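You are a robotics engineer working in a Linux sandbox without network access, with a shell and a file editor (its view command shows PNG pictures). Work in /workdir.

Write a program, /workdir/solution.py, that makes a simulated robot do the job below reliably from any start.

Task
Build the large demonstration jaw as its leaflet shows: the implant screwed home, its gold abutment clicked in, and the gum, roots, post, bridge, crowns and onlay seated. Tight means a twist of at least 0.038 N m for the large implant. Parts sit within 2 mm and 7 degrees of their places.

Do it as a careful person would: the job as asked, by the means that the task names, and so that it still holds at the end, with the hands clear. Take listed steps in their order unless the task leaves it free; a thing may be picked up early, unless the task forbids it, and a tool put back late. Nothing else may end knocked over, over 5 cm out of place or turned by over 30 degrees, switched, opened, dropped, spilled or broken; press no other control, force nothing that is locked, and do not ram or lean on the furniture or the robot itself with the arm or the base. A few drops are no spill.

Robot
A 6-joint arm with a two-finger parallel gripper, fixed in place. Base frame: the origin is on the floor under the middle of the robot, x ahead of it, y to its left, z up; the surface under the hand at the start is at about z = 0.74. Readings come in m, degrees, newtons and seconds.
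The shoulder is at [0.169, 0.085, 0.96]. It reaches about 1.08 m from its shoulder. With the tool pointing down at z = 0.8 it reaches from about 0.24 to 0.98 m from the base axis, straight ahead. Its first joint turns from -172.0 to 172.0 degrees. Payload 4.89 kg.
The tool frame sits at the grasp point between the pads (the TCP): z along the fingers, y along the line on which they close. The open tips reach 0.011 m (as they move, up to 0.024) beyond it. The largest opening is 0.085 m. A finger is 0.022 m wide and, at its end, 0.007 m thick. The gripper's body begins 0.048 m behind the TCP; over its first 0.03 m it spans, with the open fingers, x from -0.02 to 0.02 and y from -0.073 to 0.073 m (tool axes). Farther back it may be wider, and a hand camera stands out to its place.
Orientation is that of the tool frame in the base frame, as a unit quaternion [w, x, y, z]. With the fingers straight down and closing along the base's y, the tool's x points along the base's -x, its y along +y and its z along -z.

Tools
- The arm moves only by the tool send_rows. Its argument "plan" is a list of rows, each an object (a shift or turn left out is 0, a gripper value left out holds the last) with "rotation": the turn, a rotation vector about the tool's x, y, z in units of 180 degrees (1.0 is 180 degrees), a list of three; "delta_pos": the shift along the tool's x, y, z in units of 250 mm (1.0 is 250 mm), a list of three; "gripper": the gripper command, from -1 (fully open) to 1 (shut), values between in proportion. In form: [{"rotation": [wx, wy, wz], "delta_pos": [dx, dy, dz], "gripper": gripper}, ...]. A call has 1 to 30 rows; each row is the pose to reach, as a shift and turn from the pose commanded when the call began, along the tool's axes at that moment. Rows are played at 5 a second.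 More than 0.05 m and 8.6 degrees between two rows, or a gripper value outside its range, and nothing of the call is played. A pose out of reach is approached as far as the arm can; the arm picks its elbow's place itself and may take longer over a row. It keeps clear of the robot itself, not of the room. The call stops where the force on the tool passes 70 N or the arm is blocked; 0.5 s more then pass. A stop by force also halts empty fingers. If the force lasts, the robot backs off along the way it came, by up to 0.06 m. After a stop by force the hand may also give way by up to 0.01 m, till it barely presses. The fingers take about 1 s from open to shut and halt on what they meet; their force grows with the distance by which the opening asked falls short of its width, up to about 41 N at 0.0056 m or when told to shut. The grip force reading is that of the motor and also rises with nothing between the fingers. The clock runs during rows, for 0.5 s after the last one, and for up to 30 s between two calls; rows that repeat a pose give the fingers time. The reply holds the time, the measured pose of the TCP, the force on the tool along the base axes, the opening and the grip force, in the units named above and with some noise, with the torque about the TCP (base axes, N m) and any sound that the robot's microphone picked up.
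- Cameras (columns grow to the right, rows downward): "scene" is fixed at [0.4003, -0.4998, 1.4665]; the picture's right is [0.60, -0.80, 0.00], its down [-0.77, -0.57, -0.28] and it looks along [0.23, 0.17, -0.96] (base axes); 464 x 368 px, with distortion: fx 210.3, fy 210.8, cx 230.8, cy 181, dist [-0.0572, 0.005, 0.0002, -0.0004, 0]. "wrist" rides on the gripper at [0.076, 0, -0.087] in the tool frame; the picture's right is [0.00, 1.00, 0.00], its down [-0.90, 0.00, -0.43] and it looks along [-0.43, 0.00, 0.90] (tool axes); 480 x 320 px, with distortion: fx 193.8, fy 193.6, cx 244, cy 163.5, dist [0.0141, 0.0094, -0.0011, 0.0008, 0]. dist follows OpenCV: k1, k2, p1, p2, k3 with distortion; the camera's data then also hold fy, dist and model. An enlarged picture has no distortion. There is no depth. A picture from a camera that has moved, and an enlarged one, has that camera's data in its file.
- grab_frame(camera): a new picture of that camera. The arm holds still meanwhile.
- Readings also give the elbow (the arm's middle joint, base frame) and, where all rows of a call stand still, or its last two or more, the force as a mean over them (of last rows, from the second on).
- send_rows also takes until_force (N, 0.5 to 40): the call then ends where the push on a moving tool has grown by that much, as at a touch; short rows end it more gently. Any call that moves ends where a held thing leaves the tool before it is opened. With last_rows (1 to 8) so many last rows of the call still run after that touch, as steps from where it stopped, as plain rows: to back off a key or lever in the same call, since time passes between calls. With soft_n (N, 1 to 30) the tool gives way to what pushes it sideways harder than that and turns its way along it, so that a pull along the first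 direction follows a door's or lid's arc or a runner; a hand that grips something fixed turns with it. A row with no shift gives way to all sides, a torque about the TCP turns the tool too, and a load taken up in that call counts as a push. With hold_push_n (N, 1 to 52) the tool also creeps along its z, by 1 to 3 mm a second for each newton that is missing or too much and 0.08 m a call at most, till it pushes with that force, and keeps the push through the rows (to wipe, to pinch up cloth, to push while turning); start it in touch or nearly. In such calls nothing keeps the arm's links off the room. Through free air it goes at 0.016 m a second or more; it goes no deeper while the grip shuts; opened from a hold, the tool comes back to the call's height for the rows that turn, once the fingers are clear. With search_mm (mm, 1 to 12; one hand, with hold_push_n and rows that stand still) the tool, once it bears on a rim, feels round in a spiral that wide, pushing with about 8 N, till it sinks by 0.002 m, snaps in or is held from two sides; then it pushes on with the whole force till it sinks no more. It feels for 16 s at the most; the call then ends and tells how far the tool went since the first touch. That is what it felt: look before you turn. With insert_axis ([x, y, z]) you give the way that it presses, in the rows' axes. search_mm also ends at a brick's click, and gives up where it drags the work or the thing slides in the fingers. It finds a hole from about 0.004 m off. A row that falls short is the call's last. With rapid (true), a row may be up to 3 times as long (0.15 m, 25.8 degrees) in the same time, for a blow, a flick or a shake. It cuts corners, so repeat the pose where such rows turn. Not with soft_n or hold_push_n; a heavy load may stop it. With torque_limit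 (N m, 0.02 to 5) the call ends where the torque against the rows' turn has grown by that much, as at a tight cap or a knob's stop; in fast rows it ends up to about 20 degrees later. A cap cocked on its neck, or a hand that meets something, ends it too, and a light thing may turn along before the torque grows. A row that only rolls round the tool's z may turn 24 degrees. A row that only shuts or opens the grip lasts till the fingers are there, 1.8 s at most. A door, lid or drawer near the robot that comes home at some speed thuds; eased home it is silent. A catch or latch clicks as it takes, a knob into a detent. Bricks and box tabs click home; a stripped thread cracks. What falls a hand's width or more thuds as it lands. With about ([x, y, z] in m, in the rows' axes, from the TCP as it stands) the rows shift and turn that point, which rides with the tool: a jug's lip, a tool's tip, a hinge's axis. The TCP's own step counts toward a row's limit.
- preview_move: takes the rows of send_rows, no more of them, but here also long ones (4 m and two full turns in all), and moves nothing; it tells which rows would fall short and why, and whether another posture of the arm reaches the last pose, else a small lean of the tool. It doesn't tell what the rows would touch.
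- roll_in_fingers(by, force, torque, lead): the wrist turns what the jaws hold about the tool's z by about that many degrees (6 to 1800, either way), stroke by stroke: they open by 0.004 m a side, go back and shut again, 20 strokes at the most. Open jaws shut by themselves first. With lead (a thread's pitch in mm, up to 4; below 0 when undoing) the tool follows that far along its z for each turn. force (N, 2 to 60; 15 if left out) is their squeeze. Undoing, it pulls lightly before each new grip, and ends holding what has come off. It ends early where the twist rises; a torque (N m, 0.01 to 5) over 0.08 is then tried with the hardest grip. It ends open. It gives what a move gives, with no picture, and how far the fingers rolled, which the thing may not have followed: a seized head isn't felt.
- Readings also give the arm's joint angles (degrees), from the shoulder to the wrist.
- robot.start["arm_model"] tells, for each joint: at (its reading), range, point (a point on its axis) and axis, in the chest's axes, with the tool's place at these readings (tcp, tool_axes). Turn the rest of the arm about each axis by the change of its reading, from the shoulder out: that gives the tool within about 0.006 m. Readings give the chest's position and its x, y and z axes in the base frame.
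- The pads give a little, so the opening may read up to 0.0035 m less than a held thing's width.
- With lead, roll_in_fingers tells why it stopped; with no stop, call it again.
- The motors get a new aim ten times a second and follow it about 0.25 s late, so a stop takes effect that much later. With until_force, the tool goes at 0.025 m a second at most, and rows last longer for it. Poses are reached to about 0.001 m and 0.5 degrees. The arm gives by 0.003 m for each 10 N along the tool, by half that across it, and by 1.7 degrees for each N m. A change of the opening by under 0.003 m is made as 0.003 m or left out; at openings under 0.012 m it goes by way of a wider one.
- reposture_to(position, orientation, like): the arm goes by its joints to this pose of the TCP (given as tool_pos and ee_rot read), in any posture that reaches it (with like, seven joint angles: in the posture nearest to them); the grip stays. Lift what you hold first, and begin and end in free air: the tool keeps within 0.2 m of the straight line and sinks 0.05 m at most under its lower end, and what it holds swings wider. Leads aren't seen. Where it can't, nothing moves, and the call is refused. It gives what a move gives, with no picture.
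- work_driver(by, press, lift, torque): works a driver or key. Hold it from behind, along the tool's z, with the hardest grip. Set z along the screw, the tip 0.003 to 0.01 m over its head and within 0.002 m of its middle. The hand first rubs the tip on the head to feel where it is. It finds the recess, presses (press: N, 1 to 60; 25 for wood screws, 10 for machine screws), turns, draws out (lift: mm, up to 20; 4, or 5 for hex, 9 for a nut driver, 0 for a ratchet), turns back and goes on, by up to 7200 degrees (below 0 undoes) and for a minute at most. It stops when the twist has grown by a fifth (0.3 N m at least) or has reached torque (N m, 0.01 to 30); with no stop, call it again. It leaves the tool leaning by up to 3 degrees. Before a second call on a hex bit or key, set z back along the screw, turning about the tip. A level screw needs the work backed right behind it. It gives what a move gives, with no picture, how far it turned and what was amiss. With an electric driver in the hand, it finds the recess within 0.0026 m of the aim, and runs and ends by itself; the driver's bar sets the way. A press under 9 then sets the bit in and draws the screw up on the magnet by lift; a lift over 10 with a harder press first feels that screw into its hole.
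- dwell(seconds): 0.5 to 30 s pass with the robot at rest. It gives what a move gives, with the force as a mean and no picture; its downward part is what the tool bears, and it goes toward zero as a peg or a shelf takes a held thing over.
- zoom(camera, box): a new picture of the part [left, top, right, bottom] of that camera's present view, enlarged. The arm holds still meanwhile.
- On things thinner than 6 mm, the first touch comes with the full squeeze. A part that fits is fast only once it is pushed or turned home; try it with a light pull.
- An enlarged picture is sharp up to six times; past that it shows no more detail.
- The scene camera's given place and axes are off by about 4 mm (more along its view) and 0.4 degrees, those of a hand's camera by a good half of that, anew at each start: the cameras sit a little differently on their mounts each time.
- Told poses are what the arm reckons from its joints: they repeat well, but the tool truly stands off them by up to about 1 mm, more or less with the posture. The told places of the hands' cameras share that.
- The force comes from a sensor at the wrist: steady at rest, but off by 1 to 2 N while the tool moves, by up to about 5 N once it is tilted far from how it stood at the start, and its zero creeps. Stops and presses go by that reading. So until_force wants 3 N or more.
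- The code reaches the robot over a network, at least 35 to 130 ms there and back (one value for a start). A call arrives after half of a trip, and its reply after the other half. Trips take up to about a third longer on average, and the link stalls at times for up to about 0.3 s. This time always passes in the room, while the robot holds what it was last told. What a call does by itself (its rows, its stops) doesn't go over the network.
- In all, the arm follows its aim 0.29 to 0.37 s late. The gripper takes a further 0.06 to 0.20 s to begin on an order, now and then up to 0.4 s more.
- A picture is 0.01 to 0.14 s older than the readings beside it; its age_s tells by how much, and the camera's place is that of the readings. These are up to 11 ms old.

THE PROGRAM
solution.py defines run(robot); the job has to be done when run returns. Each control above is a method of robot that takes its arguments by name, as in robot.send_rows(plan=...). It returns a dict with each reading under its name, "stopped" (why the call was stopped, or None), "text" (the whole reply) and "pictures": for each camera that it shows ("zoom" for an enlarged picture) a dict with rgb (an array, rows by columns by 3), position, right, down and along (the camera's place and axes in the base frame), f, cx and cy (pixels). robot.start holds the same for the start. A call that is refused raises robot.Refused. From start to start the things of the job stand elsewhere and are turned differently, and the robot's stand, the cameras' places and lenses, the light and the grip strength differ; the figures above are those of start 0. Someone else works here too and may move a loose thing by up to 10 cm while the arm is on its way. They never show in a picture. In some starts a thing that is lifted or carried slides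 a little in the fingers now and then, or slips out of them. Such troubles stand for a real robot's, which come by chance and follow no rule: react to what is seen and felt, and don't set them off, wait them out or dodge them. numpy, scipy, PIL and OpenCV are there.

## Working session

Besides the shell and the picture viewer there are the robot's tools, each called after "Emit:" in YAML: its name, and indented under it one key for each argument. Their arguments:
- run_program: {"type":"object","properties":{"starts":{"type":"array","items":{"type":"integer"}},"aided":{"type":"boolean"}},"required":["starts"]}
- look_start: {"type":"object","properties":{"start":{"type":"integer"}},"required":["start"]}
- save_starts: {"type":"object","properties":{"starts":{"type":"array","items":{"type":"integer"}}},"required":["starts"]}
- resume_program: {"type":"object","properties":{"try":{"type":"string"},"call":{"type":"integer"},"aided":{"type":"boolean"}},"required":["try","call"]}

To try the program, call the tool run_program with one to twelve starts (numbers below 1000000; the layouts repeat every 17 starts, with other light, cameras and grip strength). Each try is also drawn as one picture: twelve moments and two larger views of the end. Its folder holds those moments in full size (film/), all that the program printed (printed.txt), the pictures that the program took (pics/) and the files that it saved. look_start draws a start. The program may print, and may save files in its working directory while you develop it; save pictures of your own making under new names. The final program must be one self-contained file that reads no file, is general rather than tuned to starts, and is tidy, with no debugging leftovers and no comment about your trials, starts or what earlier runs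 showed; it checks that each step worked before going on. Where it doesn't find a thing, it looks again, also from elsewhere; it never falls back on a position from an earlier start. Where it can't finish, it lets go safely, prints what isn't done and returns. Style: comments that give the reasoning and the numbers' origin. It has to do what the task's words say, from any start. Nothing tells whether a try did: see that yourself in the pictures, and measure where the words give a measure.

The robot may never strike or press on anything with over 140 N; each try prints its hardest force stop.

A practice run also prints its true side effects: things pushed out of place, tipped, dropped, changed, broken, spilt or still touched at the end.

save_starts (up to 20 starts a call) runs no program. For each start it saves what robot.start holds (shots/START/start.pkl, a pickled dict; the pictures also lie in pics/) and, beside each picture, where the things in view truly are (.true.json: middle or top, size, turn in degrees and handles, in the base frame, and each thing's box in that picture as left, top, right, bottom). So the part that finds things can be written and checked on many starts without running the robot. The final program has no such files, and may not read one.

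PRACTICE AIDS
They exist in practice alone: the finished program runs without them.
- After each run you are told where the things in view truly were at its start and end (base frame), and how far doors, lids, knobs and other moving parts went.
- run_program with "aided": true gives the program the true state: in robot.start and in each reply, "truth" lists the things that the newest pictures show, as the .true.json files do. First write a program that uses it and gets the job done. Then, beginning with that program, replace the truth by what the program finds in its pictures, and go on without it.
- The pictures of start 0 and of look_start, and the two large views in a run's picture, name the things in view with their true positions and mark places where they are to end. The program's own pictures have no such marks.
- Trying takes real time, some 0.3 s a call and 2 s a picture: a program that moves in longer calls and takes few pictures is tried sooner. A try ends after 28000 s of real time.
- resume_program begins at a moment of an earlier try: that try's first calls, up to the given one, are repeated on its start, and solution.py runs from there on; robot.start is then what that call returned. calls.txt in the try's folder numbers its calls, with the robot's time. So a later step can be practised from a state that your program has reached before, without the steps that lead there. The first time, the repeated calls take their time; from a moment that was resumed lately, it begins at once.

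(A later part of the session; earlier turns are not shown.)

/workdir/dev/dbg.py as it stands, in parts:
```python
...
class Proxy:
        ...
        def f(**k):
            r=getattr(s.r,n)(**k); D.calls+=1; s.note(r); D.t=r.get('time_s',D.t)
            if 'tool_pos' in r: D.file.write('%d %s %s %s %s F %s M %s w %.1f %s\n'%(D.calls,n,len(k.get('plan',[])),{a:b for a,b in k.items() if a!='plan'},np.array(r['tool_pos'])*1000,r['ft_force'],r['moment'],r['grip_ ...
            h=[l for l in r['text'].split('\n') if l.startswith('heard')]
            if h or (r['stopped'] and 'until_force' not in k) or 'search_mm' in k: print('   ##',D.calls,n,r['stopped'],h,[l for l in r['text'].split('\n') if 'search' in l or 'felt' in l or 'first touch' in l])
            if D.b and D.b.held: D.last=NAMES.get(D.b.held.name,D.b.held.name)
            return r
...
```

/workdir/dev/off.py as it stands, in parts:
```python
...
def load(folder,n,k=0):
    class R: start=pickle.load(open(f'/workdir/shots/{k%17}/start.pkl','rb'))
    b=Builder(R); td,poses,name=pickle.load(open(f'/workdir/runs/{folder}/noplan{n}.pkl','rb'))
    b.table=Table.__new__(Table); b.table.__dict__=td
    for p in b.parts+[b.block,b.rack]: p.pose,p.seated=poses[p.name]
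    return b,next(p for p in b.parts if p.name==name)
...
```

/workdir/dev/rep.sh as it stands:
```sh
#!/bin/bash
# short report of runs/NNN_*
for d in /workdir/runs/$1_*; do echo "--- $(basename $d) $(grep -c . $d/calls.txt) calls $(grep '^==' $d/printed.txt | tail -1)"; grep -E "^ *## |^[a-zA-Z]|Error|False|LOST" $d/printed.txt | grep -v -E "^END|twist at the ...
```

```bash
cd /workdir/dev; ./rep.sh 033 170 10; sed -n 1,32p ../runs/033_start77/printed.txt | sed -E "s/\[('[0-9\/]+'(, )?){3,}\]/[..]/" | cut -c1-170; grep -h -A8 "glance block" ../runs/033_start88/printed.txt | grep -B6 -A1 "click" | cut -c1-150; grep -E "until_force': (12|20|28|36)|hold_push" ../runs/033_start88/replies.txt | cut -c1-170
```

```text
--- 033_start77 632 calls == implant crown True call 630 t 1380 real 1730
canine root: it slipped out of the fingers
implant crown: it slipped out of the fingers
The jaw is built.
--- 033_start82 479 calls == implant crown True call 477 t 805 real 729
The jaw is built.
--- 033_start86 436 calls == implant crown True call 434 t 768 real 795
The jaw is built.
--- 033_start88 529 calls == implant crown True call 527 t 946 real 809
   ## MOVED large implant [  5. -28.   0.] tilt 84 call 61
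implant: the fingers met something beside the implant
The jaw is built.
survey 50 #1 mount [-3.4  1.7  0.2] []
 inspect implant [..] [-215.4  110.8    6.8] err [ 0.4 -0.5 -0.8] yaw 146 tilt 84/84 call 56
  plan implant (array([-45.4, -98.5,   7.9]), '0') 1s
  glance implant ['37'] [ 1.  -0.2 -0. ] 0.20
  hold 14.7 of 14.8 lean 35 call 62
  glance rack ['35'] [ 0.3 -0.   0. ] 0.01
  in hand ['53/53/55'] [-0.2 -0.   0.3] [ 0.2  0.7 -0.2] err [-0.9 -0.3  0.2] yaw 178 tilt 1/1
  lower True [ 0.2 -0.3 14.2] short 13.9 [0.1 1.1 1.1] call 71
  sight rack [] [0. 0. 0.]
 inspect implant ['64/63'] [-45.2 -97.6  29.7] err [ 0.  -0.7  0.1] yaw 176 tilt 0/1 call 80
  glance implant ['71'] [-0.1  0.1 -0. ] 0.06
  hold 14.7 of 14.8 lean 1 call 85
  glance block ['49'] [ 0.3 -0.1 -0. ] 0.12
  in hand ['73/73/73'] [-0.2  0.1  0.1] [ 0.4 -0.1 -0. ] err [ 0.5 -1.6 -1.2] yaw 176 tilt 1/0
  lower True [ 0.1 -0.1  6. ] short 0.0 [-0.2  0.   0.3] call 93
  sight block ['47'] [ 0. -0.  0.]
   ## 96 roll_in_fingers the twist at the wrist rose to the torque asked for [] []
   ## 99 send_rows stopped in row 3: the torque grew by the amount asked; the commanded pose is now the measured one [] []
 inspect implant ['59/59'] seat [-0.5  0.3  0.4] 0.6 err [ 0.7 -0.8 -0.7] yaw 176 tilt 0/1 call 108
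== implant True call 108 t 266 real 417
 inspect gum ['59/59', '33/34'] [-16.7 122.3   5.6] err [ 0.  -0.5 -0. ] yaw 0 tilt 0/0 call 114
  glance gum ['56'] [ 0.3 -0.1 -0. ] 0.03
  hold 46.0 of 45.2 lean 0 call 120
  glance block ['61'] [ 0.6  0.2 -0. ] 0.13
  in hand ['50/60/61'] [-0.2  0.   1.3] [-0.   0.  -0.1] err [-0.5 -1.4 -1.2] yaw 0 tilt 0/0
  lower True [-0.1 -0.2  1. ] short 0.0 [-1.2  0.4 -1.4] call 129
  sight block ['56'] [-0.2  0.1  0. ]
 inspect gum [..] seat [-0.6 -0.   1.1] 0.5 err [-0.5 -0.2  0.2] yaw -0 tilt 0/0 call 138
== gum True call 138 t 307 real 453
 inspect canine root ['60/60'] [-316.2   45.6   23.2] err [-0.7 -0.7 -0.4] yaw 179 tilt 0/0 call 144
  glance canine root ['64'] [ 0.1 -0.1 -0. ] 0.51
  hold 19.1 of 19.7 lean 0 call 149
  hold 10.9 of 10.7 lean 0 call 357
  glance block ['69'] [ 0.1 -0.1 -0. ] 0.03
  in hand ['95/95/97'] [-0.1  0.2 -0. ] [ 0.1 -0.2 -0. ] err [-0.1 -0.4  0.4] yaw 0 tilt 0/0
  lower True [0.2 0.2 1. ] short 0.0 [-1.   0.3  1.6] call 364
  sight block ['68'] [ 0.2 -0.1 -0. ]
   ## 367 send_rows stopped in row 5: the force on the tool changed by as much as was asked; the commanded pose now lies on the row's line, as far alo
   click -0.3
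 inspect abutment ['92/93'] seat [-0.   0.3 -0.5] 0.2 err [ 0.2 -0.3  0.2] yaw 0 tilt 0/0 call 375
366 send_rows 4 {'until_force': 12} [ 497.  -474.5  836.3] F [-0.5, 0.2, 1.7] M [-0.06, -0.11, -0.01] w 10.5 stopped in row 4: the force on the tool 
367 send_rows 5 {'until_force': 20} [ 496.8 -474.3  835. ] F [-0.7, 1.5, -0.6] M [-0.21, -0.16, 0.0] w 10.9 stopped in row 5: the force on the tool 
```

```bash
cd /workdir/runs/032_start77; python - <<'E'
import cv2,numpy as np,glob
fs=sorted(glob.glob('pics/*_zoom.png'))
names=['057','060','062','064','069','078','079','083','088','097','098']
late=[f for f in fs if int(f[5:8])>130]
ims=[cv2.imread(f'pics/{n}_zoom.png') for n in names[1:9]]
import json
# close views after the second survey
k=[f for f in late if json.load(open(f.replace('png','json'))).get('position',[0,0,2])[2]<1.0]
print(k[:12])
ims+=[cv2.imread(f) for f in k[:4]]
ims=[cv2.resize(np.uint8(np.clip(i*1.3,0,255)),(384,256)) for i in ims]
while len(ims)%4: ims.append(ims[0]*0)
cv2.imwrite('/workdir/m1.png',np.vstack([np.hstack(ims[i:i+4]) for i in range(0,len(ims),4)]))
E
```

```text
['pics/136_zoom.png', 'pics/138_zoom.png', 'pics/140_zoom.png', 'pics/182_zoom.png', 'pics/184_zoom.png', 'pics/186_zoom.png', 'pics/267_zoom.png', 'pics/269_zoom.png', 'pics/272_zoom.png', 'pics/313_zoom.png', 'pics/315_zoom.png', 'pics/317_zoom.png']
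```

View /workdir/m1.png

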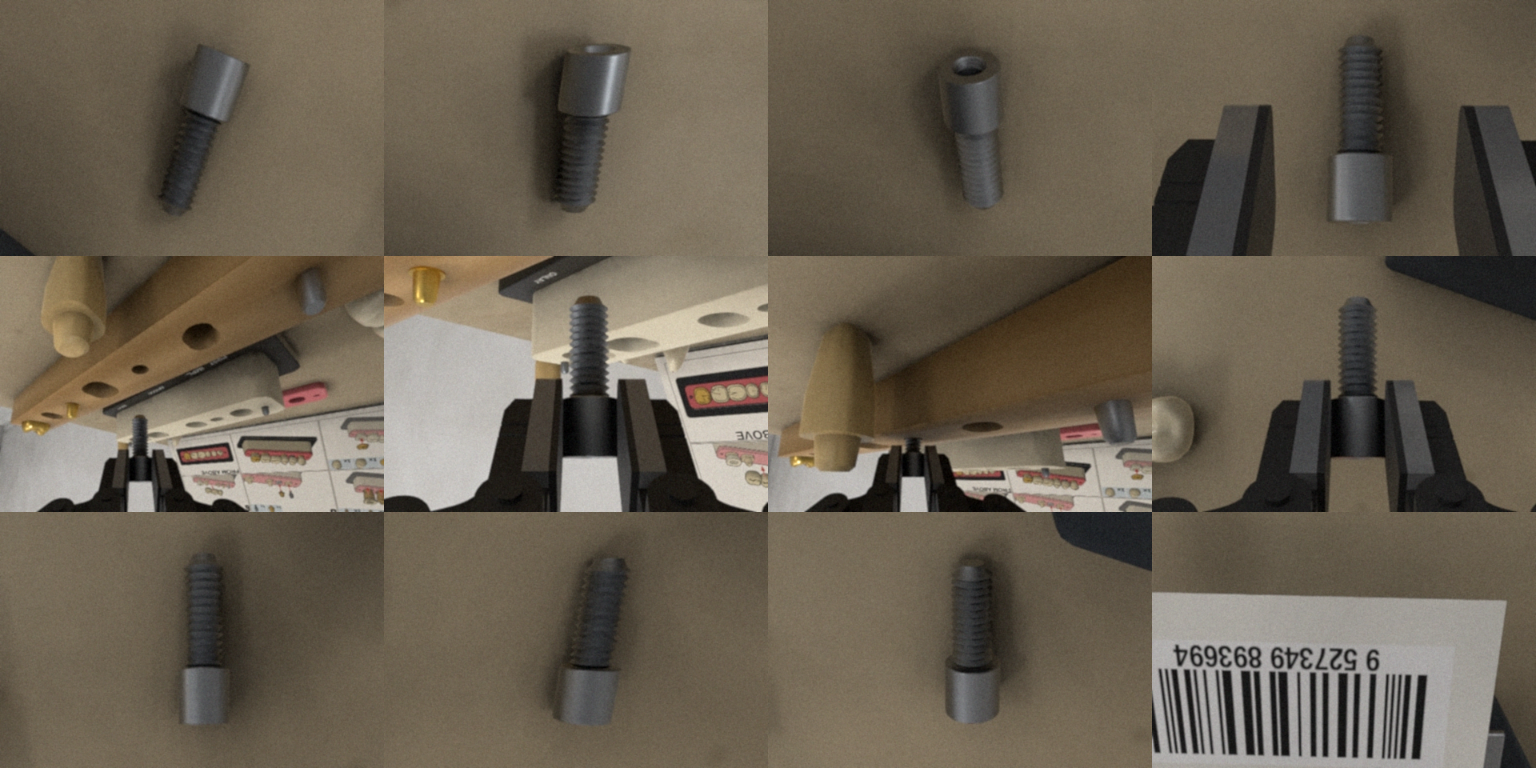

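```bash
cd /workdir/dev; wc -l head.py geom.py shapes.py see.py find.py arm.py parts.py table.py bench.py plan.py job.py; cat bench.py
```

```text
    12 head.py
   171 geom.py
    70 shapes.py
   274 see.py
    74 find.py
   161 arm.py
   137 parts.py
   132 table.py
   379 bench.py
   223 plan.py
   281 job.py
  1914 total


TABLE = 0.74  # the task's rough height of the table, until a touch has measured it


class Bench:
    """What is known of the things on the table: how it is found out, and how the hand moves among them."""

    def __init__(self, robot):
        self.robot, self.arm = robot, Arm(robot)
        self.eye = Eye(robot, self.arm)
        self.parts, self.block, self.rack = kit(), Part("block", BLOCK), Part("rack", RACK)
        self.gum = self.parts[1]
        self.table, self.white, self.sweeps = None, None, 0
        self.held = self.grip = None  # the part in the hand, and its pose in the tool frame

    def bodies(self, but=None):
        """All that is known to stand on the table."""
        return [part.body for part in [self.block, self.rack] + self.parts
                if part.pose is not None and part is not but and part is not self.held]

    def screens(self, but=None):
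        """What may hide things from the camera. The loose gum is low and full of holes, so it doesn't count."""
        bodies = [body for body in self.bodies(but) if self.gum.seated or body[0] is not GUM]
        return bodies + [(part.shape, self.arm.pose @ self.grip) for part in [self.held] if part not in (None, but)]

    def looks(self, part):
        """The part's shape; for the block, together with what sits in it."""
        inside = [(other.shape, inv(part.pose) @ other.pose)
                  for other in self.parts if other.seated and part is self.block]
        return part.shape.joined(inside) if inside else part.shape

    def missing(self):
        return [part for part in self.parts if part.pose is None and part is not self.gum]

    def seat_of(self, part):
        return self.block.pose @ part.seat

    def holes(self, part):
        """Where in the rack the part may stand."""
        if self.rack.pose is None:
            return []
        return [self.rack.pose @ hole for hole in (part.home, part.slot) if hole is not None]

    def move_block(self, pose):
        for part in self.parts:
            if part.seated:
                part.pose = pose @ inv(self.block.pose) @ part.pose
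        self.block.pose = pose

    # Moving

    def ceiling(self):
        """The level to stay over in free air: 20 mm beside and 12 mm over everything, and everywhere over the
        tallest loose part (59 mm), since one may have been put anywhere."""
        return np.maximum(self.table.floor(self.bodies(), 10), self.table.level + 0.06) + 0.012

    def lift_needed(self, T, ceiling, opening=None):
        """By how much the hand at T lies under the ceiling, with what it holds, which may swing by 30 degrees."""
        if opening is None:
            opening = self.arm.opening
        points = hand_cloud(*[5 * round(opening / MM / 5)] * 2)[::3]
        if self.held:
            points = np.vstack([points] + [place(self.swung(turn), self.held.shape.points) for turn in (-30, 0, 30)])
        return max(0.0, -self.table.gap(ceiling, place(T, points)))

    def swung(self, degrees):
        """The grip after the part has turned so far about the line between the pads, 4 mm from their tips."""
        return twist(np.r_[0, 0, 0, EY * np.radians(degrees)], UP * (tip_reach(self.arm.opening) - 0.004)) @ self.grip

    def go(self, T, opening=None):
        """To T, crossing at the lowest free level that is also over the jaw, which may have been moved.
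        With no map yet, that is over the leaflet (265 mm)."""
        if self.table is None:
            crossing = self.arm.crossing(T, TABLE + 0.3)
        else:
            jaw = place(self.block.pose, self.looks(self.block).points)[:, 2].max()
            ceiling, level = np.maximum(self.ceiling(), jaw + 0.008), 0.0
            for _ in range(5):
                crossing = self.arm.crossing(T, level)
                lifts = [max(self.lift_needed(pose, ceiling, width) for width in (None, opening)) for pose in crossing]
                if max(lifts) < MM:
                    break
                level = max(pose[2, 3] + lift for pose, lift in zip(crossing, lifts) if lift > 0) + MM
        # The fingers stay as they are until they have risen clear.
        changes = opening is not None and abs(opening - self.arm.opening) > 0.002
        if changes and crossing[0][2, 3] > self.arm.aim[2, 3] + 0.01:
            self.arm.follow(crossing[:1])
        self.arm.follow(crossing + [T], opening)

    def over(self, T, opening=None):
        """The pose in free air over T, drawn in towards the robot if it is out of reach."""
        raised = shifted(T, UP * max(0.02, self.lift_needed(T, self.ceiling(), opening)))
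        poses = (shifted(raised, -by * outward(T[:3, 3])) for by in np.arange(0, 0.05, 0.005))
        return next((pose for pose in poses if self.arm.solve(pose) is not None), raised)

    def rise(self):
        self.arm.follow([self.over(self.arm.aim)])

    def stand(self, point, offset, R):
        """Go to a free pose that has the point at about this offset in the tool frame, or a little farther, with
        the tool turned as near to R as the arm's reach allows. Returns whether there is one."""
        ceiling = None if self.table is None else self.ceiling()
        for lean, turn in product(range(0, 37, 6), (0, 25, -25)):
            Q = rot(np.cross(outward(point), UP), lean) @ rot(UP, turn) @ R
            T = frame(point - Q @ offset, Q)
            lift = max(0, TABLE + 0.29 - T[2, 3]) if ceiling is None else self.lift_needed(T, ceiling, OPEN)
            T = shifted(T, UP * lift)
            angles = self.arm.solve(T)
            if angles is None or lift > 0.1:
                continue
            if ceiling is None or self.table.gap(ceiling, self.arm.links(angles)) > 0:
                self.go(T, OPEN)
                return True
        return False

    # Looking over the whole table

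    def sweep(self, block):
        """Pictures from 0.39 m up, of all the table within 0.3 m of the block and on to beyond the label feeder.
        Each is of a half of the rows that the fingers leave free. Later sweeps look from 50 mm to one side
        or another, so that what was hidden or faint may show."""
        aside = rot(UP, 110 * self.sweeps) @ EX * (0.05 if self.sweeps else 0)
        block, views = shifted(away_from_robot(block), aside), []
        self.sweeps += 1
        R = block[:3, :3] @ rot(UP, 90) @ DOWN
        width, rows = self.eye.whole.size[0], self.eye.whole.size[1] / 2
        for row, y in enumerate((-0.2, -0.04, 0.12)):
            for x in (-0.44, -0.22, 0, 0.22)[::-1 if row % 2 else 1]:
                if self.stand(place(block, [x, y, 0]), np.array([0.076, 0, 0.3]), R):
                    views += [self.eye.take([left, 6, left + width / 2, rows + 6]) for left in (4, width / 2)]
        return views

    def guesses(self):
        """Where the scene camera suggests that the block is: the best are where the rack and the gum are near."""
        size = self.robot.start["pictures"]["scene"]["rgb"].shape
        scene = View(self.robot.zoom(camera="scene", box=[0, 0, size[1], size[0]])["pictures"]["zoom"])
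        centre = scene.on_level(scene.size / 2, TABLE)
        blocks, *others = [find_bar(shape, [scene], centre, 0.8, 3 * MM) for shape in (BLOCK, RACK, GUM)]
        scored = [(score + sum(max([s for s, T in found if np.linalg.norm((T - pose)[:3, 3]) < 0.25], default=0)
                               for found in others), pose) for score, pose in blocks]
        return [pose for _, pose in sorted(scored, key=first, reverse=True) if np.linalg.norm(pose[:2, 3]) < 0.95]

    def find_block(self):
        """Returns the pictures of a sweep that showed the block."""
        tried = []
        for turn in (40, -80, None):
            for guess in self.guesses():
                if all(np.linalg.norm(guess[:3, 3] - point) > 0.2 for point in tried):
                    tried.append(guess[:3, 3])
                    views = self.sweep(guess)
                    if self.locate(self.block, views, guess[:3, 3], (10, 10, 8, 0.01, 0.01, 5)):
                        return views
            if turn:  # the arm may have hidden it
                self.go(frame(R=rot(UP, turn)) @ self.arm.aim)
        raise Trouble("the block was not found")

    def locate(self, bar, views, centre, spread=(10, 10, 0.01, 0.01, 0.01, 5)):
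        """Find the block, the rack or the gum in a sweep's pictures, around this point and at its level."""
        shape, others = self.looks(bar), [body for body in self.bodies(bar) if bar is not self.block]
        scored = []
        for _, pose in find_bar(bar.shape, views, centre, 0.36):
            near = facing(views, pose[:3, 3], 6)
            for turn in (0, 180):
                T = fit(shape, pose @ frame(R=rot(UP, turn)), near, others, spread, (6, 4) + REACHES)
                scored.append((support(shape, T, near, others, 0.8), T))
        score, pose = max(scored, key=first, default=(0, None))
        if score < (0.4 if bar is self.gum else 0.25):
            return False
        if bar is self.block:
            self.move_block(pose)
        bar.pose = pose
        return True

    def calibrate(self, sweep):
        """The camera sits some mm off its told place. Views of the block from three sides and two distances show
        by how much, all but its height, which would pass for the table's: a light touch on the block gives that."""
        pose = self.block.pose
        best = [view for x in (-0.07, 0, 0.07) for view in facing(sweep, place(pose, [x, 0, 0.03]))]
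        views = [view for view in sweep if view in best]
        for turn, side in ((0, 0.03), (90, 0.076), (90, 0), (180, 0.03)):
            if self.stand(pose[:3, 3], np.array([side, 0, 0.14]), pose[:3, :3] @ rot(UP, turn) @ DOWN):
                views.append(self.eye.take_of(BLOCK, pose, 0.015))
        # The block's edges lie only a few mm apart, so the fit is begun from several places.
        self.align(views, [np.array([x, y, 0]) * MM for x, y in product((0, -5, 5), repeat=2)])
        # There is no socket at x = 6 mm, under the bridge's middle tooth.
        top = frame(place(self.block.pose, [0.006, 0, 0.052 + tip_reach(0)]), self.arm.aim[:3, :3])
        self.go(shifted(top, UP * 0.03), 0)
        touched = self.arm.feel(shifted(top, -UP * 0.025), 3)
        rise = self.arm.pose[2, 3] - top[2, 3]
        self.arm.follow([shifted(top, UP * 0.06)])
        self.sight(self.block)
        if not touched:
            raise Trouble("the block's top was not felt")
        self.align(views, [UP * rise])
        rim = [[x, y, 0.052] for x in np.arange(-0.08, 0.08, 0.002) for y in (-0.019, 0.019)]  # beside the sockets
        self.white = np.median(tints(place(self.block.pose, rim), views), 0)
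        for view in sweep:
            view.set_mount(self.eye.mount)

    def align(self, views, shifts):
        """Fit the block and the camera's mount together, beginning with both shifted as seen in the first view."""
        found, reaches = [], (14, 12, 12, 10, 10, 8, 8, 6, 6, 4, 4, 3) + REACHES
        for shift in shifts:
            pose, mount = shifted(self.block.pose, shift), shifted(self.eye.mount, shift @ views[0].told[:3, :3])
            pose, mount = fit(BLOCK, pose, views, (), LEVEL, reaches, mount=mount, count=250)
            found.append((min(support(BLOCK, pose, [view]) for view in views), pose, mount))
        score, self.block.pose, self.eye.mount = max(found, key=first)
        if score < 0.25:
            raise Trouble("the block has moved")

    def survey(self):
        """Find everything afresh."""
        if self.table is None:
            self.eye.mount = np.eye(4)
            views = self.find_block()
            self.table = Table(views, self.block.pose)
            self.table.forget([self.block.body])
            try:
                self.calibrate(views)
            except Trouble:
                self.table = None
                raise
        else:
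            views = self.sweep(self.block.pose)
            if not self.locate(self.block, views, self.block.pose[:3, 3]):
                raise Trouble("the block was not found")
        known = [(part, part.pose) for part in self.parts if part.pose is not None and not part.guessed]
        for part in self.parts:
            if not part.seated:
                part.pose = None
        self.rack.pose, centre = None, self.block.pose[:3, 3]
        self.locate(self.rack, views, centre)
        # Off the table, the gum can only be on the block or across the rack.
        if not self.gum.seated and not self.locate(self.gum, views, centre):
            for height in (0.055, 0.036, 0.02):
                if self.locate(self.gum, views, centre + UP * height, (10, 10, 15, 15, 15, 10)):
                    break
        self.table = Table(views, self.block.pose)
        self.find_parts(views, known)
        self.table.forget(self.bodies())

    def likely(self, part, pose, views):
        """Whether the part can be here: not inside a bar, and in view with its own colour."""
        shape = part.shape
        bars = [bar for bar in (self.block, self.rack, self.gum) if bar.pose is not None and bar is not part]
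        if any(bar.shape.encloses(place(inv(bar.pose) @ pose, shape.middle)) for bar in bars):
            return False
        inner = shape.middle + 0.8 * (shape.cloud[::len(shape.cloud) // 150] - shape.middle)
        seen, (least, most) = tints(place(pose, inner), views, self.screens(part)) - self.white, part.tints
        return len(seen) > 10 and np.all((np.median(seen, 0) > least) & (np.median(seen, 0) < most))

    def search(self, part, rests, spot, views, spread=RESTING, best=3):
        """(support, pose, part) for the best few fits near the spot."""
        others, likely = self.screens(part), lambda pose: self.likely(part, pose, views)
        scored = distinct(candidates(part, rests, spot, views, others), part.shape, best, likely)
        poses = [fit(part.shape, pose, views, others, spread, count=80) for _, pose in scored]
        return [(support(part.shape, pose, views, others, 0.6), pose, part) for pose in filter(likely, poses)]

    def find_parts(self, views, known):
        """First the likely places, then, for what is still missing, every way of lying at ever more places."""
        def look(spots, rests, height=0.0, least=0.45):
            for spot, part in product(spots, self.missing()):
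                found.extend(self.search(part, rests(part), spot + UP * height, facing(views, spot + UP * 0.015)))
            self.assign(found, least)

        homes = [(part, pose) for part, pose in known if part in self.missing()]
        homes += [(part, hole) for part in self.missing() for hole in self.holes(part)]
        homes += [(part, shifted(self.seat_of(part), UP * rise)) for part in self.missing() if part.brought
                  for rise in {0, part.catch}]
        found = []
        for part, pose in homes:
            near = facing(views, pose[:3, 3])
            pose = fit(part.shape, pose, near, self.screens(), (2, 2, 1.5, 2, 2, 3))
            if self.likely(part, pose, near):
                found.append((support(part.shape, pose, near, self.screens(), 0.6), pose, part))
        self.assign(found, 0.4)
        views = [without(view, self.bodies()) for view in views]
        # All stand upright as a rule, but the implant, which can't stand on its tip.
        look(self.table.spots(self.bodies()), lambda part: [part.rests[part is self.parts[0]]])
        look(self.table.spots(self.bodies()), lambda part: part.rests[1:] + part.leanings)
        for bar in (self.gum, self.rack, self.block):
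            if bar.pose is not None:
                along = np.arange(bar.shape.low[0] + 0.01, bar.shape.high[0], 0.035)
                spots = place(bar.pose, list(product(along, (-0.018, 0.018), [0])))
                look(spots, lambda part: part.rests, bar.shape.points[-1, 2])
                look(spots, lambda part: part.leanings * (bar is self.gum))
        self.assign(found, 0.3)
        self.assign(found, 0.2)  # a poor match costs no more than a close look

    def assign(self, found, least):
        """Give the parts the best of these (support, pose, part) that don't overlap. The surest goes first: the one
        that matches far better there than anywhere else, and is large, since a small part can match a piece of a
        large one."""
        while True:
            taken = [place(part.pose, part.shape.cloud) for part in self.parts
                     if part.pose is not None and part is not self.gum and not part.seated]
            choices = []
            for part in self.missing():
                free = [(score, pose) for score, pose, whose in found if whose is part and score > 0 and all(
                    np.linalg.norm(points - place(pose, part.shape.middle), axis=-1).min() > 0.01
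                    for points in taken + part.not_at)]
                score, pose = max(free, key=first, default=(0, None))
                if score >= least:
                    elsewhere = max([0.3] + [other for other, T in free
                                             if np.linalg.norm(place(T - pose, part.shape.middle)) > 0.015])
                    choices.append(((2 * score - elsewhere) * part.shape.radius ** 0.5, pose, part))
            if not choices:
                return
            _, pose, part = max(choices, key=first)
            part.pose, part.guessed = pose, True

    # Looking closely

    def close_views(self, part, offsets=((0.076, 0), (0.04, 0.09), (-0.03, 0))):
        """Pictures from straight above, from its side and from its end."""
        end = part.pose[:3, 0] if abs(part.pose[2, 2]) > 0.7 else part.pose[:3, 2]
        heading = np.degrees(np.arctan2(end[1], end[0]))
        choices = [rot(UP, heading + turn) @ DOWN for turn in (0, 180)]
        R, views = min(choices, key=lambda R: angle_of(R.T @ self.arm.aim[:3, :3])), []
        for x, y in offsets:
            if any(self.stand(part.middle, np.array([x, y, 0.06]), Q) for Q in (R, rot(UP, 180) @ R)):
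                views.append(self.eye.take_of(*part.body, 0.012))
        return views

    def levels(self, part):
        """What the part may lie on: the level that it was thought at, the table, and any face of over 2 square cm
        within 30 mm. Levels that differ by under 4 mm count as one."""
        around = np.zeros_like(self.table.top)
        around[self.table.cells(part.middle)] = True
        heights = self.table.drawn(self.bodies(part))[self.table.distances(around) < 0.03]
        faces, cells = np.unique(heights.round(3), return_counts=True)
        levels = [max(place(part.pose, part.shape.points)[:, 2].min(), self.table.level)]
        for level in self.table.level + np.r_[0, faces[cells > 50]]:
            levels += [level] * all(abs(level - other) > 0.004 for other in levels)
        return levels

    def inspect(self, part):
        """Measure a part's pose from near by. Those that aren't quite the same both ways round are tried both ways.
        One that lies, or matches poorly, is searched for every way up within 20 mm: it may have rolled or toppled."""
        views, others = self.close_views(part), self.screens(part)

        def measured(pose, handicap=0.0):
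            poses = [pose] + [pose @ twist(np.r_[0, 0, 0, 0, 0, np.pi], part.shape.middle)] * (part.twins == 1)
            spreads = {RESTING: handicap, FREE: handicap + 0.05}
            fits = [refit(part.shape, T, views, others, spreads, reaches=(4,) + REACHES) for T in poses]
            return [(score, T) for score, T in fits if self.likely(part, T, views)]

        found = [(0, part.pose)] + measured(part.pose)
        ways = [part.shape.grounded(part.pose[:3, :3])]
        for number, level in enumerate(self.levels(part)):
            score, pose = max(found, key=first)
            if score < 0.58 or (pose[2, 2] < 0.95 and number == 0):
                for rests in [ways] if part is self.gum else [ways + part.rests + part.leanings, part.tumbles]:
                    fits = self.search(part, rests, np.r_[part.middle[:2], level], views, FREE, 8)
                    found += measured(max(fits, key=first)[1], 0.02) if fits else []
        score, pose = max(found, key=first)
        # Where the part is, over 0.5 of its outline matches as a rule; elsewhere under 0.4.
        if score < 0.42:
            part.lose()
            raise Trouble(f"the {part.name} is not where it was thought to be")
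        part.pose, part.guessed = part.like(pose, part.pose), part.guessed and score < 0.58

    def sight(self, part):
        """Where the part is, as seen from where the hand is; it is an error if it has left its place."""
        shape, views, others = self.looks(part), [self.eye.take_of(*part.body)], self.screens(part)
        if len(outline(shape, part.pose, views[0], others)[0]) < 40:
            return part.pose
        score, pose = refit(shape, part.pose, views, others, {(1, 1, 0.01, 0.01, 0.01, 2): 0})
        if score < 0.25:
            raise Trouble(f"the {part.name} has moved")
        return pose

    def glance(self, part):
        """A last look before the hand goes down. From here the camera's errors are much those of the hand."""
        if part is self.block:
            self.move_block(self.sight(part))
        else:
            part.pose = self.sight(part)
```

```bash
cd /workdir/dev; cat job.py
```

```text
class Builder(Bench):
    """Takes the parts to their seats, one after the other."""

    def __init__(self, robot):
        super().__init__(robot)
        self.implant, self.abutment = self.parts[0], self.parts[7]

    def build(self):
        # Those of the last four that were set before a neighbour are looked at once more.
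        for part in self.parts + self.parts[-4:-1]:
            self.install(part)

    def install(self, part):
        """Look at the part and move it, until it is seen to sit in its place."""
        part.seated, stale, troubles = False, False, 0
        for _ in range(16):
            try:
                if stale or part.pose is None:
                    self.let_go()
                    self.survey()
                    stale = False
                if part.pose is None:
                    part.not_at = []
                    raise Trouble("it was not found")
                self.inspect(part)
                if part.brought and not self.in_place(part) and part.near(self.seat_of(part)):
                    self.glance(self.block)  # it may have shifted as the part went in
                if self.in_place(part):
                    part.seated = True
                    return
                self.advance(part)
            except (Trouble, self.robot.Refused) as trouble:
                print(f"{part.name}: {trouble}")
                stale, troubles = True, troubles + 1
                if troubles == 7:
                    break
        raise Trouble(f"the {part.name} could not be seated")

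    def in_place(self, part):
        """A little inside the 2 mm and 7 degrees that are allowed."""
        shift, angle = part.off(self.seat_of(part))
        return part.fast and np.linalg.norm(shift) < 0.0018 and angle < 6

    def neighbours(self, part, within):
        """The loose parts so near to this one as seen from above, the nearest first."""
        tree = cKDTree(place(part.pose, part.shape.cloud)[:, :2])
        gaps = [(tree.query(place(other.pose, other.shape.cloud)[::3, :2])[0].min(), other) for other in self.parts
                if other.pose is not None and other not in (part, self.gum)
                and not other.seated and not self.in_rack(other, other.pose)]
        return [other for gap, other in sorted(gaps, key=first) if gap < within]

    def advance(self, wanted):
        """One move towards the seat: of the part itself, or else of a loose one that lies on it or is in the way of
        the fingers, or in the way of such a one."""
        queue = (wanted is self.gum and self.neighbours(wanted, 0.003)) or [wanted]
        for part in queue:
            if part is not wanted:
                self.inspect(part)
            move = next_move(self, part, aside=part is not wanted)
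            if move:
                break
            queue += [other for other in self.neighbours(part, 0.045) if other not in queue]
        else:
            wanted.lose()
            raise Trouble("there is no way to take hold of it")
        grasp, target, rise, final = move
        self.take_hold(part, grasp)
        if final:
            self.seat(part, target)
        else:
            self.lift()
            self.put(target, rise)

    # The hand's steps

    def descend(self, T):
        """Feel the way down to T, the last 60 mm straight down. Returns whether something was met first."""
        above = shifted(T, UP * np.clip(self.arm.aim[2, 3] - T[2, 3], 0, 0.06))
        return self.arm.feel(above) or self.arm.feel(T)

    def take_hold(self, part, grasp):
        self.go(self.over(part.pose @ grasp.tool, grasp.opening), grasp.opening)
        self.glance(part)
        T = part.pose @ grasp.tool
        if self.descend(T) and np.linalg.norm((self.arm.pose - T)[:3, 3]) > 0.0015:
            part.bumps += 1
            raise Trouble(f"the fingers met something beside the {part.name}")
        self.arm.set_opening(0)
        # The pads give by up to 3.5 mm.
        if not -0.0045 < self.arm.opening - grasp.width < 0.0015:
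            self.arm.set_opening(grasp.opening)
            raise Trouble(f"the fingers did not close on the {part.name}")
        part.guessed, part.not_at, part.bumps = False, [], 0
        # The pads centre it between them; along them it stays where it was.
        self.held, self.grip = part, shifted(inv(grasp.tool), (inv(self.arm.pose) @ T)[:3, 3] * [1, 0, 1])

    def lift(self):
        """Straight up out of a hole, and on into free air."""
        free = self.over(self.arm.aim)
        stuck = self.arm.feel(shifted(self.arm.aim, UP * min(free[2, 3] - self.arm.aim[2, 3], 0.06)), 5)
        self.check_hold()
        if stuck:
            self.release()
            raise Trouble("it is stuck")
        self.arm.follow([free])

    def check_hold(self):
        """Every part is over 10 mm wide."""
        if self.arm.opening < 0.006:
            self.held.pose = self.held = None
            raise Trouble("it slipped out of the fingers")

    def measure_grip(self):
        """How the part sits in the fingers. It may have slid along the pads, or turned about the line between them.
        It is taken to have done so only if that matches clearly better."""
        self.check_hold()
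        part, tool = self.held, self.arm.pose
        views, options = [self.eye.take_of(part.shape, tool @ self.grip, 0.012)], {"axes": tool[:3, :3]}
        slid = {(0.7, 0.3, 0.4, 0.5, 2, 0.7): 0, (0.5, 0.3, 4, 0.5, 2, 0.7): 0.03, (1.5, 1.2, 1.5, 3, 6, 3): 0.12}
        found = [refit(part.shape, tool @ self.grip, views, (), slid, **options)]
        for turn, slide in product(range(-40, 41, 10), (0, 0.006, 0.012)):
            pose = shifted(tool @ self.swung(turn), -UP * slide)
            found.append(refit(part.shape, pose, views, (), {(3, 0.3, 4, 0.5, 8, 0.7): 0.12 + 5 * slide}, **options))
        self.grip = inv(tool) @ part.like(max(found, key=first)[1], tool @ self.grip)

    def bring(self, target, bar):
        """Carry the part over its target, and measure it and the block or rack afresh. Returns the target as it
        then is. The gum would hide the block, so the look is from 70 mm beside it."""
        if bar is not None:
            aside = target[:3, 1] * (0.07 if self.held is self.gum else 0)
            self.go(self.over(shifted(target, aside) @ inv(self.grip)))
            on_bar = inv(bar.pose) @ target
            self.glance(bar)
            target = bar.pose @ on_bar
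        if bar is None or self.held is self.gum:
            self.go(self.over(target @ inv(self.grip)))
        self.measure_grip()
        return target

    def height_over(self, target):
        return (self.arm.pose @ self.grip - target)[2, 3]

    def lower(self, target, short, slack=0.002):
        """Lower the part until it bears, or to so far short of the target. Returns whether it got there. If it lands
        on a rim it is tried beside that, in steps of the holes' play; feeling round under load would drag the light
        block or rack along."""
        # If the part has turned in the fingers, the hand leans more than was planned. Its pads pass in any case.
        hand = hand_cloud(*[round(self.arm.opening / MM)] * 2)
        body = place(shifted(target, UP * short) @ inv(self.grip), hand[hand[:, 2] < -0.016])
        if self.table.gap(self.table.floor(self.bodies()), body) < -0.002:
            raise Trouble("it has turned too far in the fingers")
        for x, y in ((0, 0), (1.3, 0), (-1.3, 0), (0, 1.3), (0, -1.3), (2.6, 0), (-2.6, 0)):
            T = shifted(target, UP * (short or -0.002)) @ inv(self.grip)
            T = shifted(T, (x * np.cross(UP, T[:3, 1]) + y * T[:3, 1]) * MM)
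            self.descend(T)
            if self.height_over(target) > short + slack:
                self.arm.feel(T, 9)
            self.check_hold()
            if self.height_over(target) <= short + slack:
                return True
            self.arm.line(shifted(self.arm.aim, UP * 0.005))
        return False

    def release(self):
        part, self.held = self.held, None
        part.pose = self.arm.pose @ self.grip
        self.arm.set_opening(min(self.arm.opening + 0.01, OPEN))
        self.rise()

    def put(self, target, rise=0.0):
        """Stand the part in the rack or on the table."""
        part = self.held
        rack = self.rack if self.in_rack(part, target) else None
        target = self.bring(target, rack)
        if not self.lower(target, rise, 0.003):
            raise Trouble(f"the {part.name} could not be put down")
        if rack:
            self.sight(rack)  # nothing is let go over a hole that has gone
        self.release()
        part.pose = target

    def in_rack(self, part, pose):
        return any(np.linalg.norm((hole - pose)[:3, 3]) < 0.008 for hole in self.holes(part))

    def seat(self, part, target):
        part.brought = True
        if not (part.catch and part.near(target)):
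            self.insert(target)
            target = part.like(self.seat_of(part), target)
        T = self.arm.pose
        # Turned in the fingers, the implant can't be rolled about its axis. It is left in its socket for a new grasp.
        if part is self.implant and angle_between(T[:3, 2], -UP) > 3.5:
            return self.release()
        if part is self.implant:
            self.screw()
        if part is self.abutment:
            self.click(target)
        part.fast = True
        self.release()
        part.pose = target

    def insert(self, target):
        for _ in range(3):
            self.lift()
            target = self.bring(target, self.block)
            # A root is let go a little early: the pads' lowest corner stays 1.5 mm over the gum.
            T = target @ inv(self.grip)
            corner = place(T, UP * tip_reach(self.arm.opening))[2] - 0.011 * abs(T[2, 0])
            short = max(0, self.gum.pose[2, 3] + GUM.high[2] + 0.0015 - corner) if self.gum.seated else 0
            if self.lower(target, short, 0.002 + self.held.catch):
                self.sight(self.block)
                return
        raise Trouble("it did not go in")

    def screw(self):
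        """The thread has three turns of 2 mm. Rolling lets go a few degrees short of the stop, so the hand then
        turns on until the twist is 0.07 N m, well over the 0.038 asked for, and 6 degrees more. That can't strip
        the thread: the pads slip first."""
        for degrees in (1200, 200, 200, 200):
            reply = self.arm.read(self.robot.roll_in_fingers(by=degrees, lead=2, torque=0.06, force=35))
            self.arm.aim = self.arm.pose
            if reply["stopped"]:
                self.arm.follow([self.arm.aim @ frame(R=rot(UP, min(0, 120 - self.arm.angles[5])))])
                self.arm.set_opening(0)
                if self.arm.play([self.arm.aim @ frame(R=rot(UP, turn)) for turn in range(1, 31)], torque_limit=0.07):
                    self.arm.play([self.arm.aim @ frame(R=rot(UP, turn)) for turn in (2, 4, 6, 6)])
                    return
        self.release()
        raise Trouble("it did not become tight")

    def click(self, target):
        """Push ever harder until the snap is heard; it lies only 1 mm higher before. The arm gives by 0.3 mm a newton,
        so it aims that much deeper. No push fit takes over 45 N, so after the last push it is home if it is down."""
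        for force in (12, 20, 28, 36, 44, 52):
            if force <= 40:
                deeper = shifted(target, -UP * (0.006 + force * 0.0003))
                self.arm.line(deeper @ inv(self.grip), step=0.004, rest=1, until_force=force)
            else:
                self.arm.play([self.arm.aim] * 15, hold_push_n=force)
            heard = "snap" in self.arm.reply["text"]
            self.arm.relax()
            if heard:
                return
        if self.height_over(target) > 0.0003:
            self.release()
            raise Trouble("it did not click in")

    def let_go(self):
        """Leave the hand empty and in free air. If there is no better way, what it holds is set down where it is."""
        try:
            if self.held is not None:
                self.check_hold()
                self.lift()
                self.put(*Planner(self, self.held, 0, STEEP).parking(inv(self.grip), self.arm.opening))
        except (Trouble, self.robot.Refused):
            if self.held is not None:
                self.arm.feel(shifted(self.arm.aim, -UP * 0.15))
                self.release()
        if self.table is not None:
            self.rise()

    def retire(self):
        """With open fingers to 0.1 m over the work."""
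        self.let_go()
        self.go(shifted(self.arm.aim, 0.1 * UP - 0.05 * outward(self.arm.aim[:3, 3])), OPEN)


def run(robot):
    builder = Builder(robot)
    try:
        builder.build()
        print("The jaw is built.")
    except (Trouble, robot.Refused) as trouble:
        print(f"Stopped: {trouble}. Not done:", ", ".join(part.name for part in builder.parts if not part.seated))
    for _ in range(3):
        try:
            return builder.retire()
        except (Trouble, robot.Refused) as trouble:
            print(f"The hand could not be drawn back: {trouble}")
```

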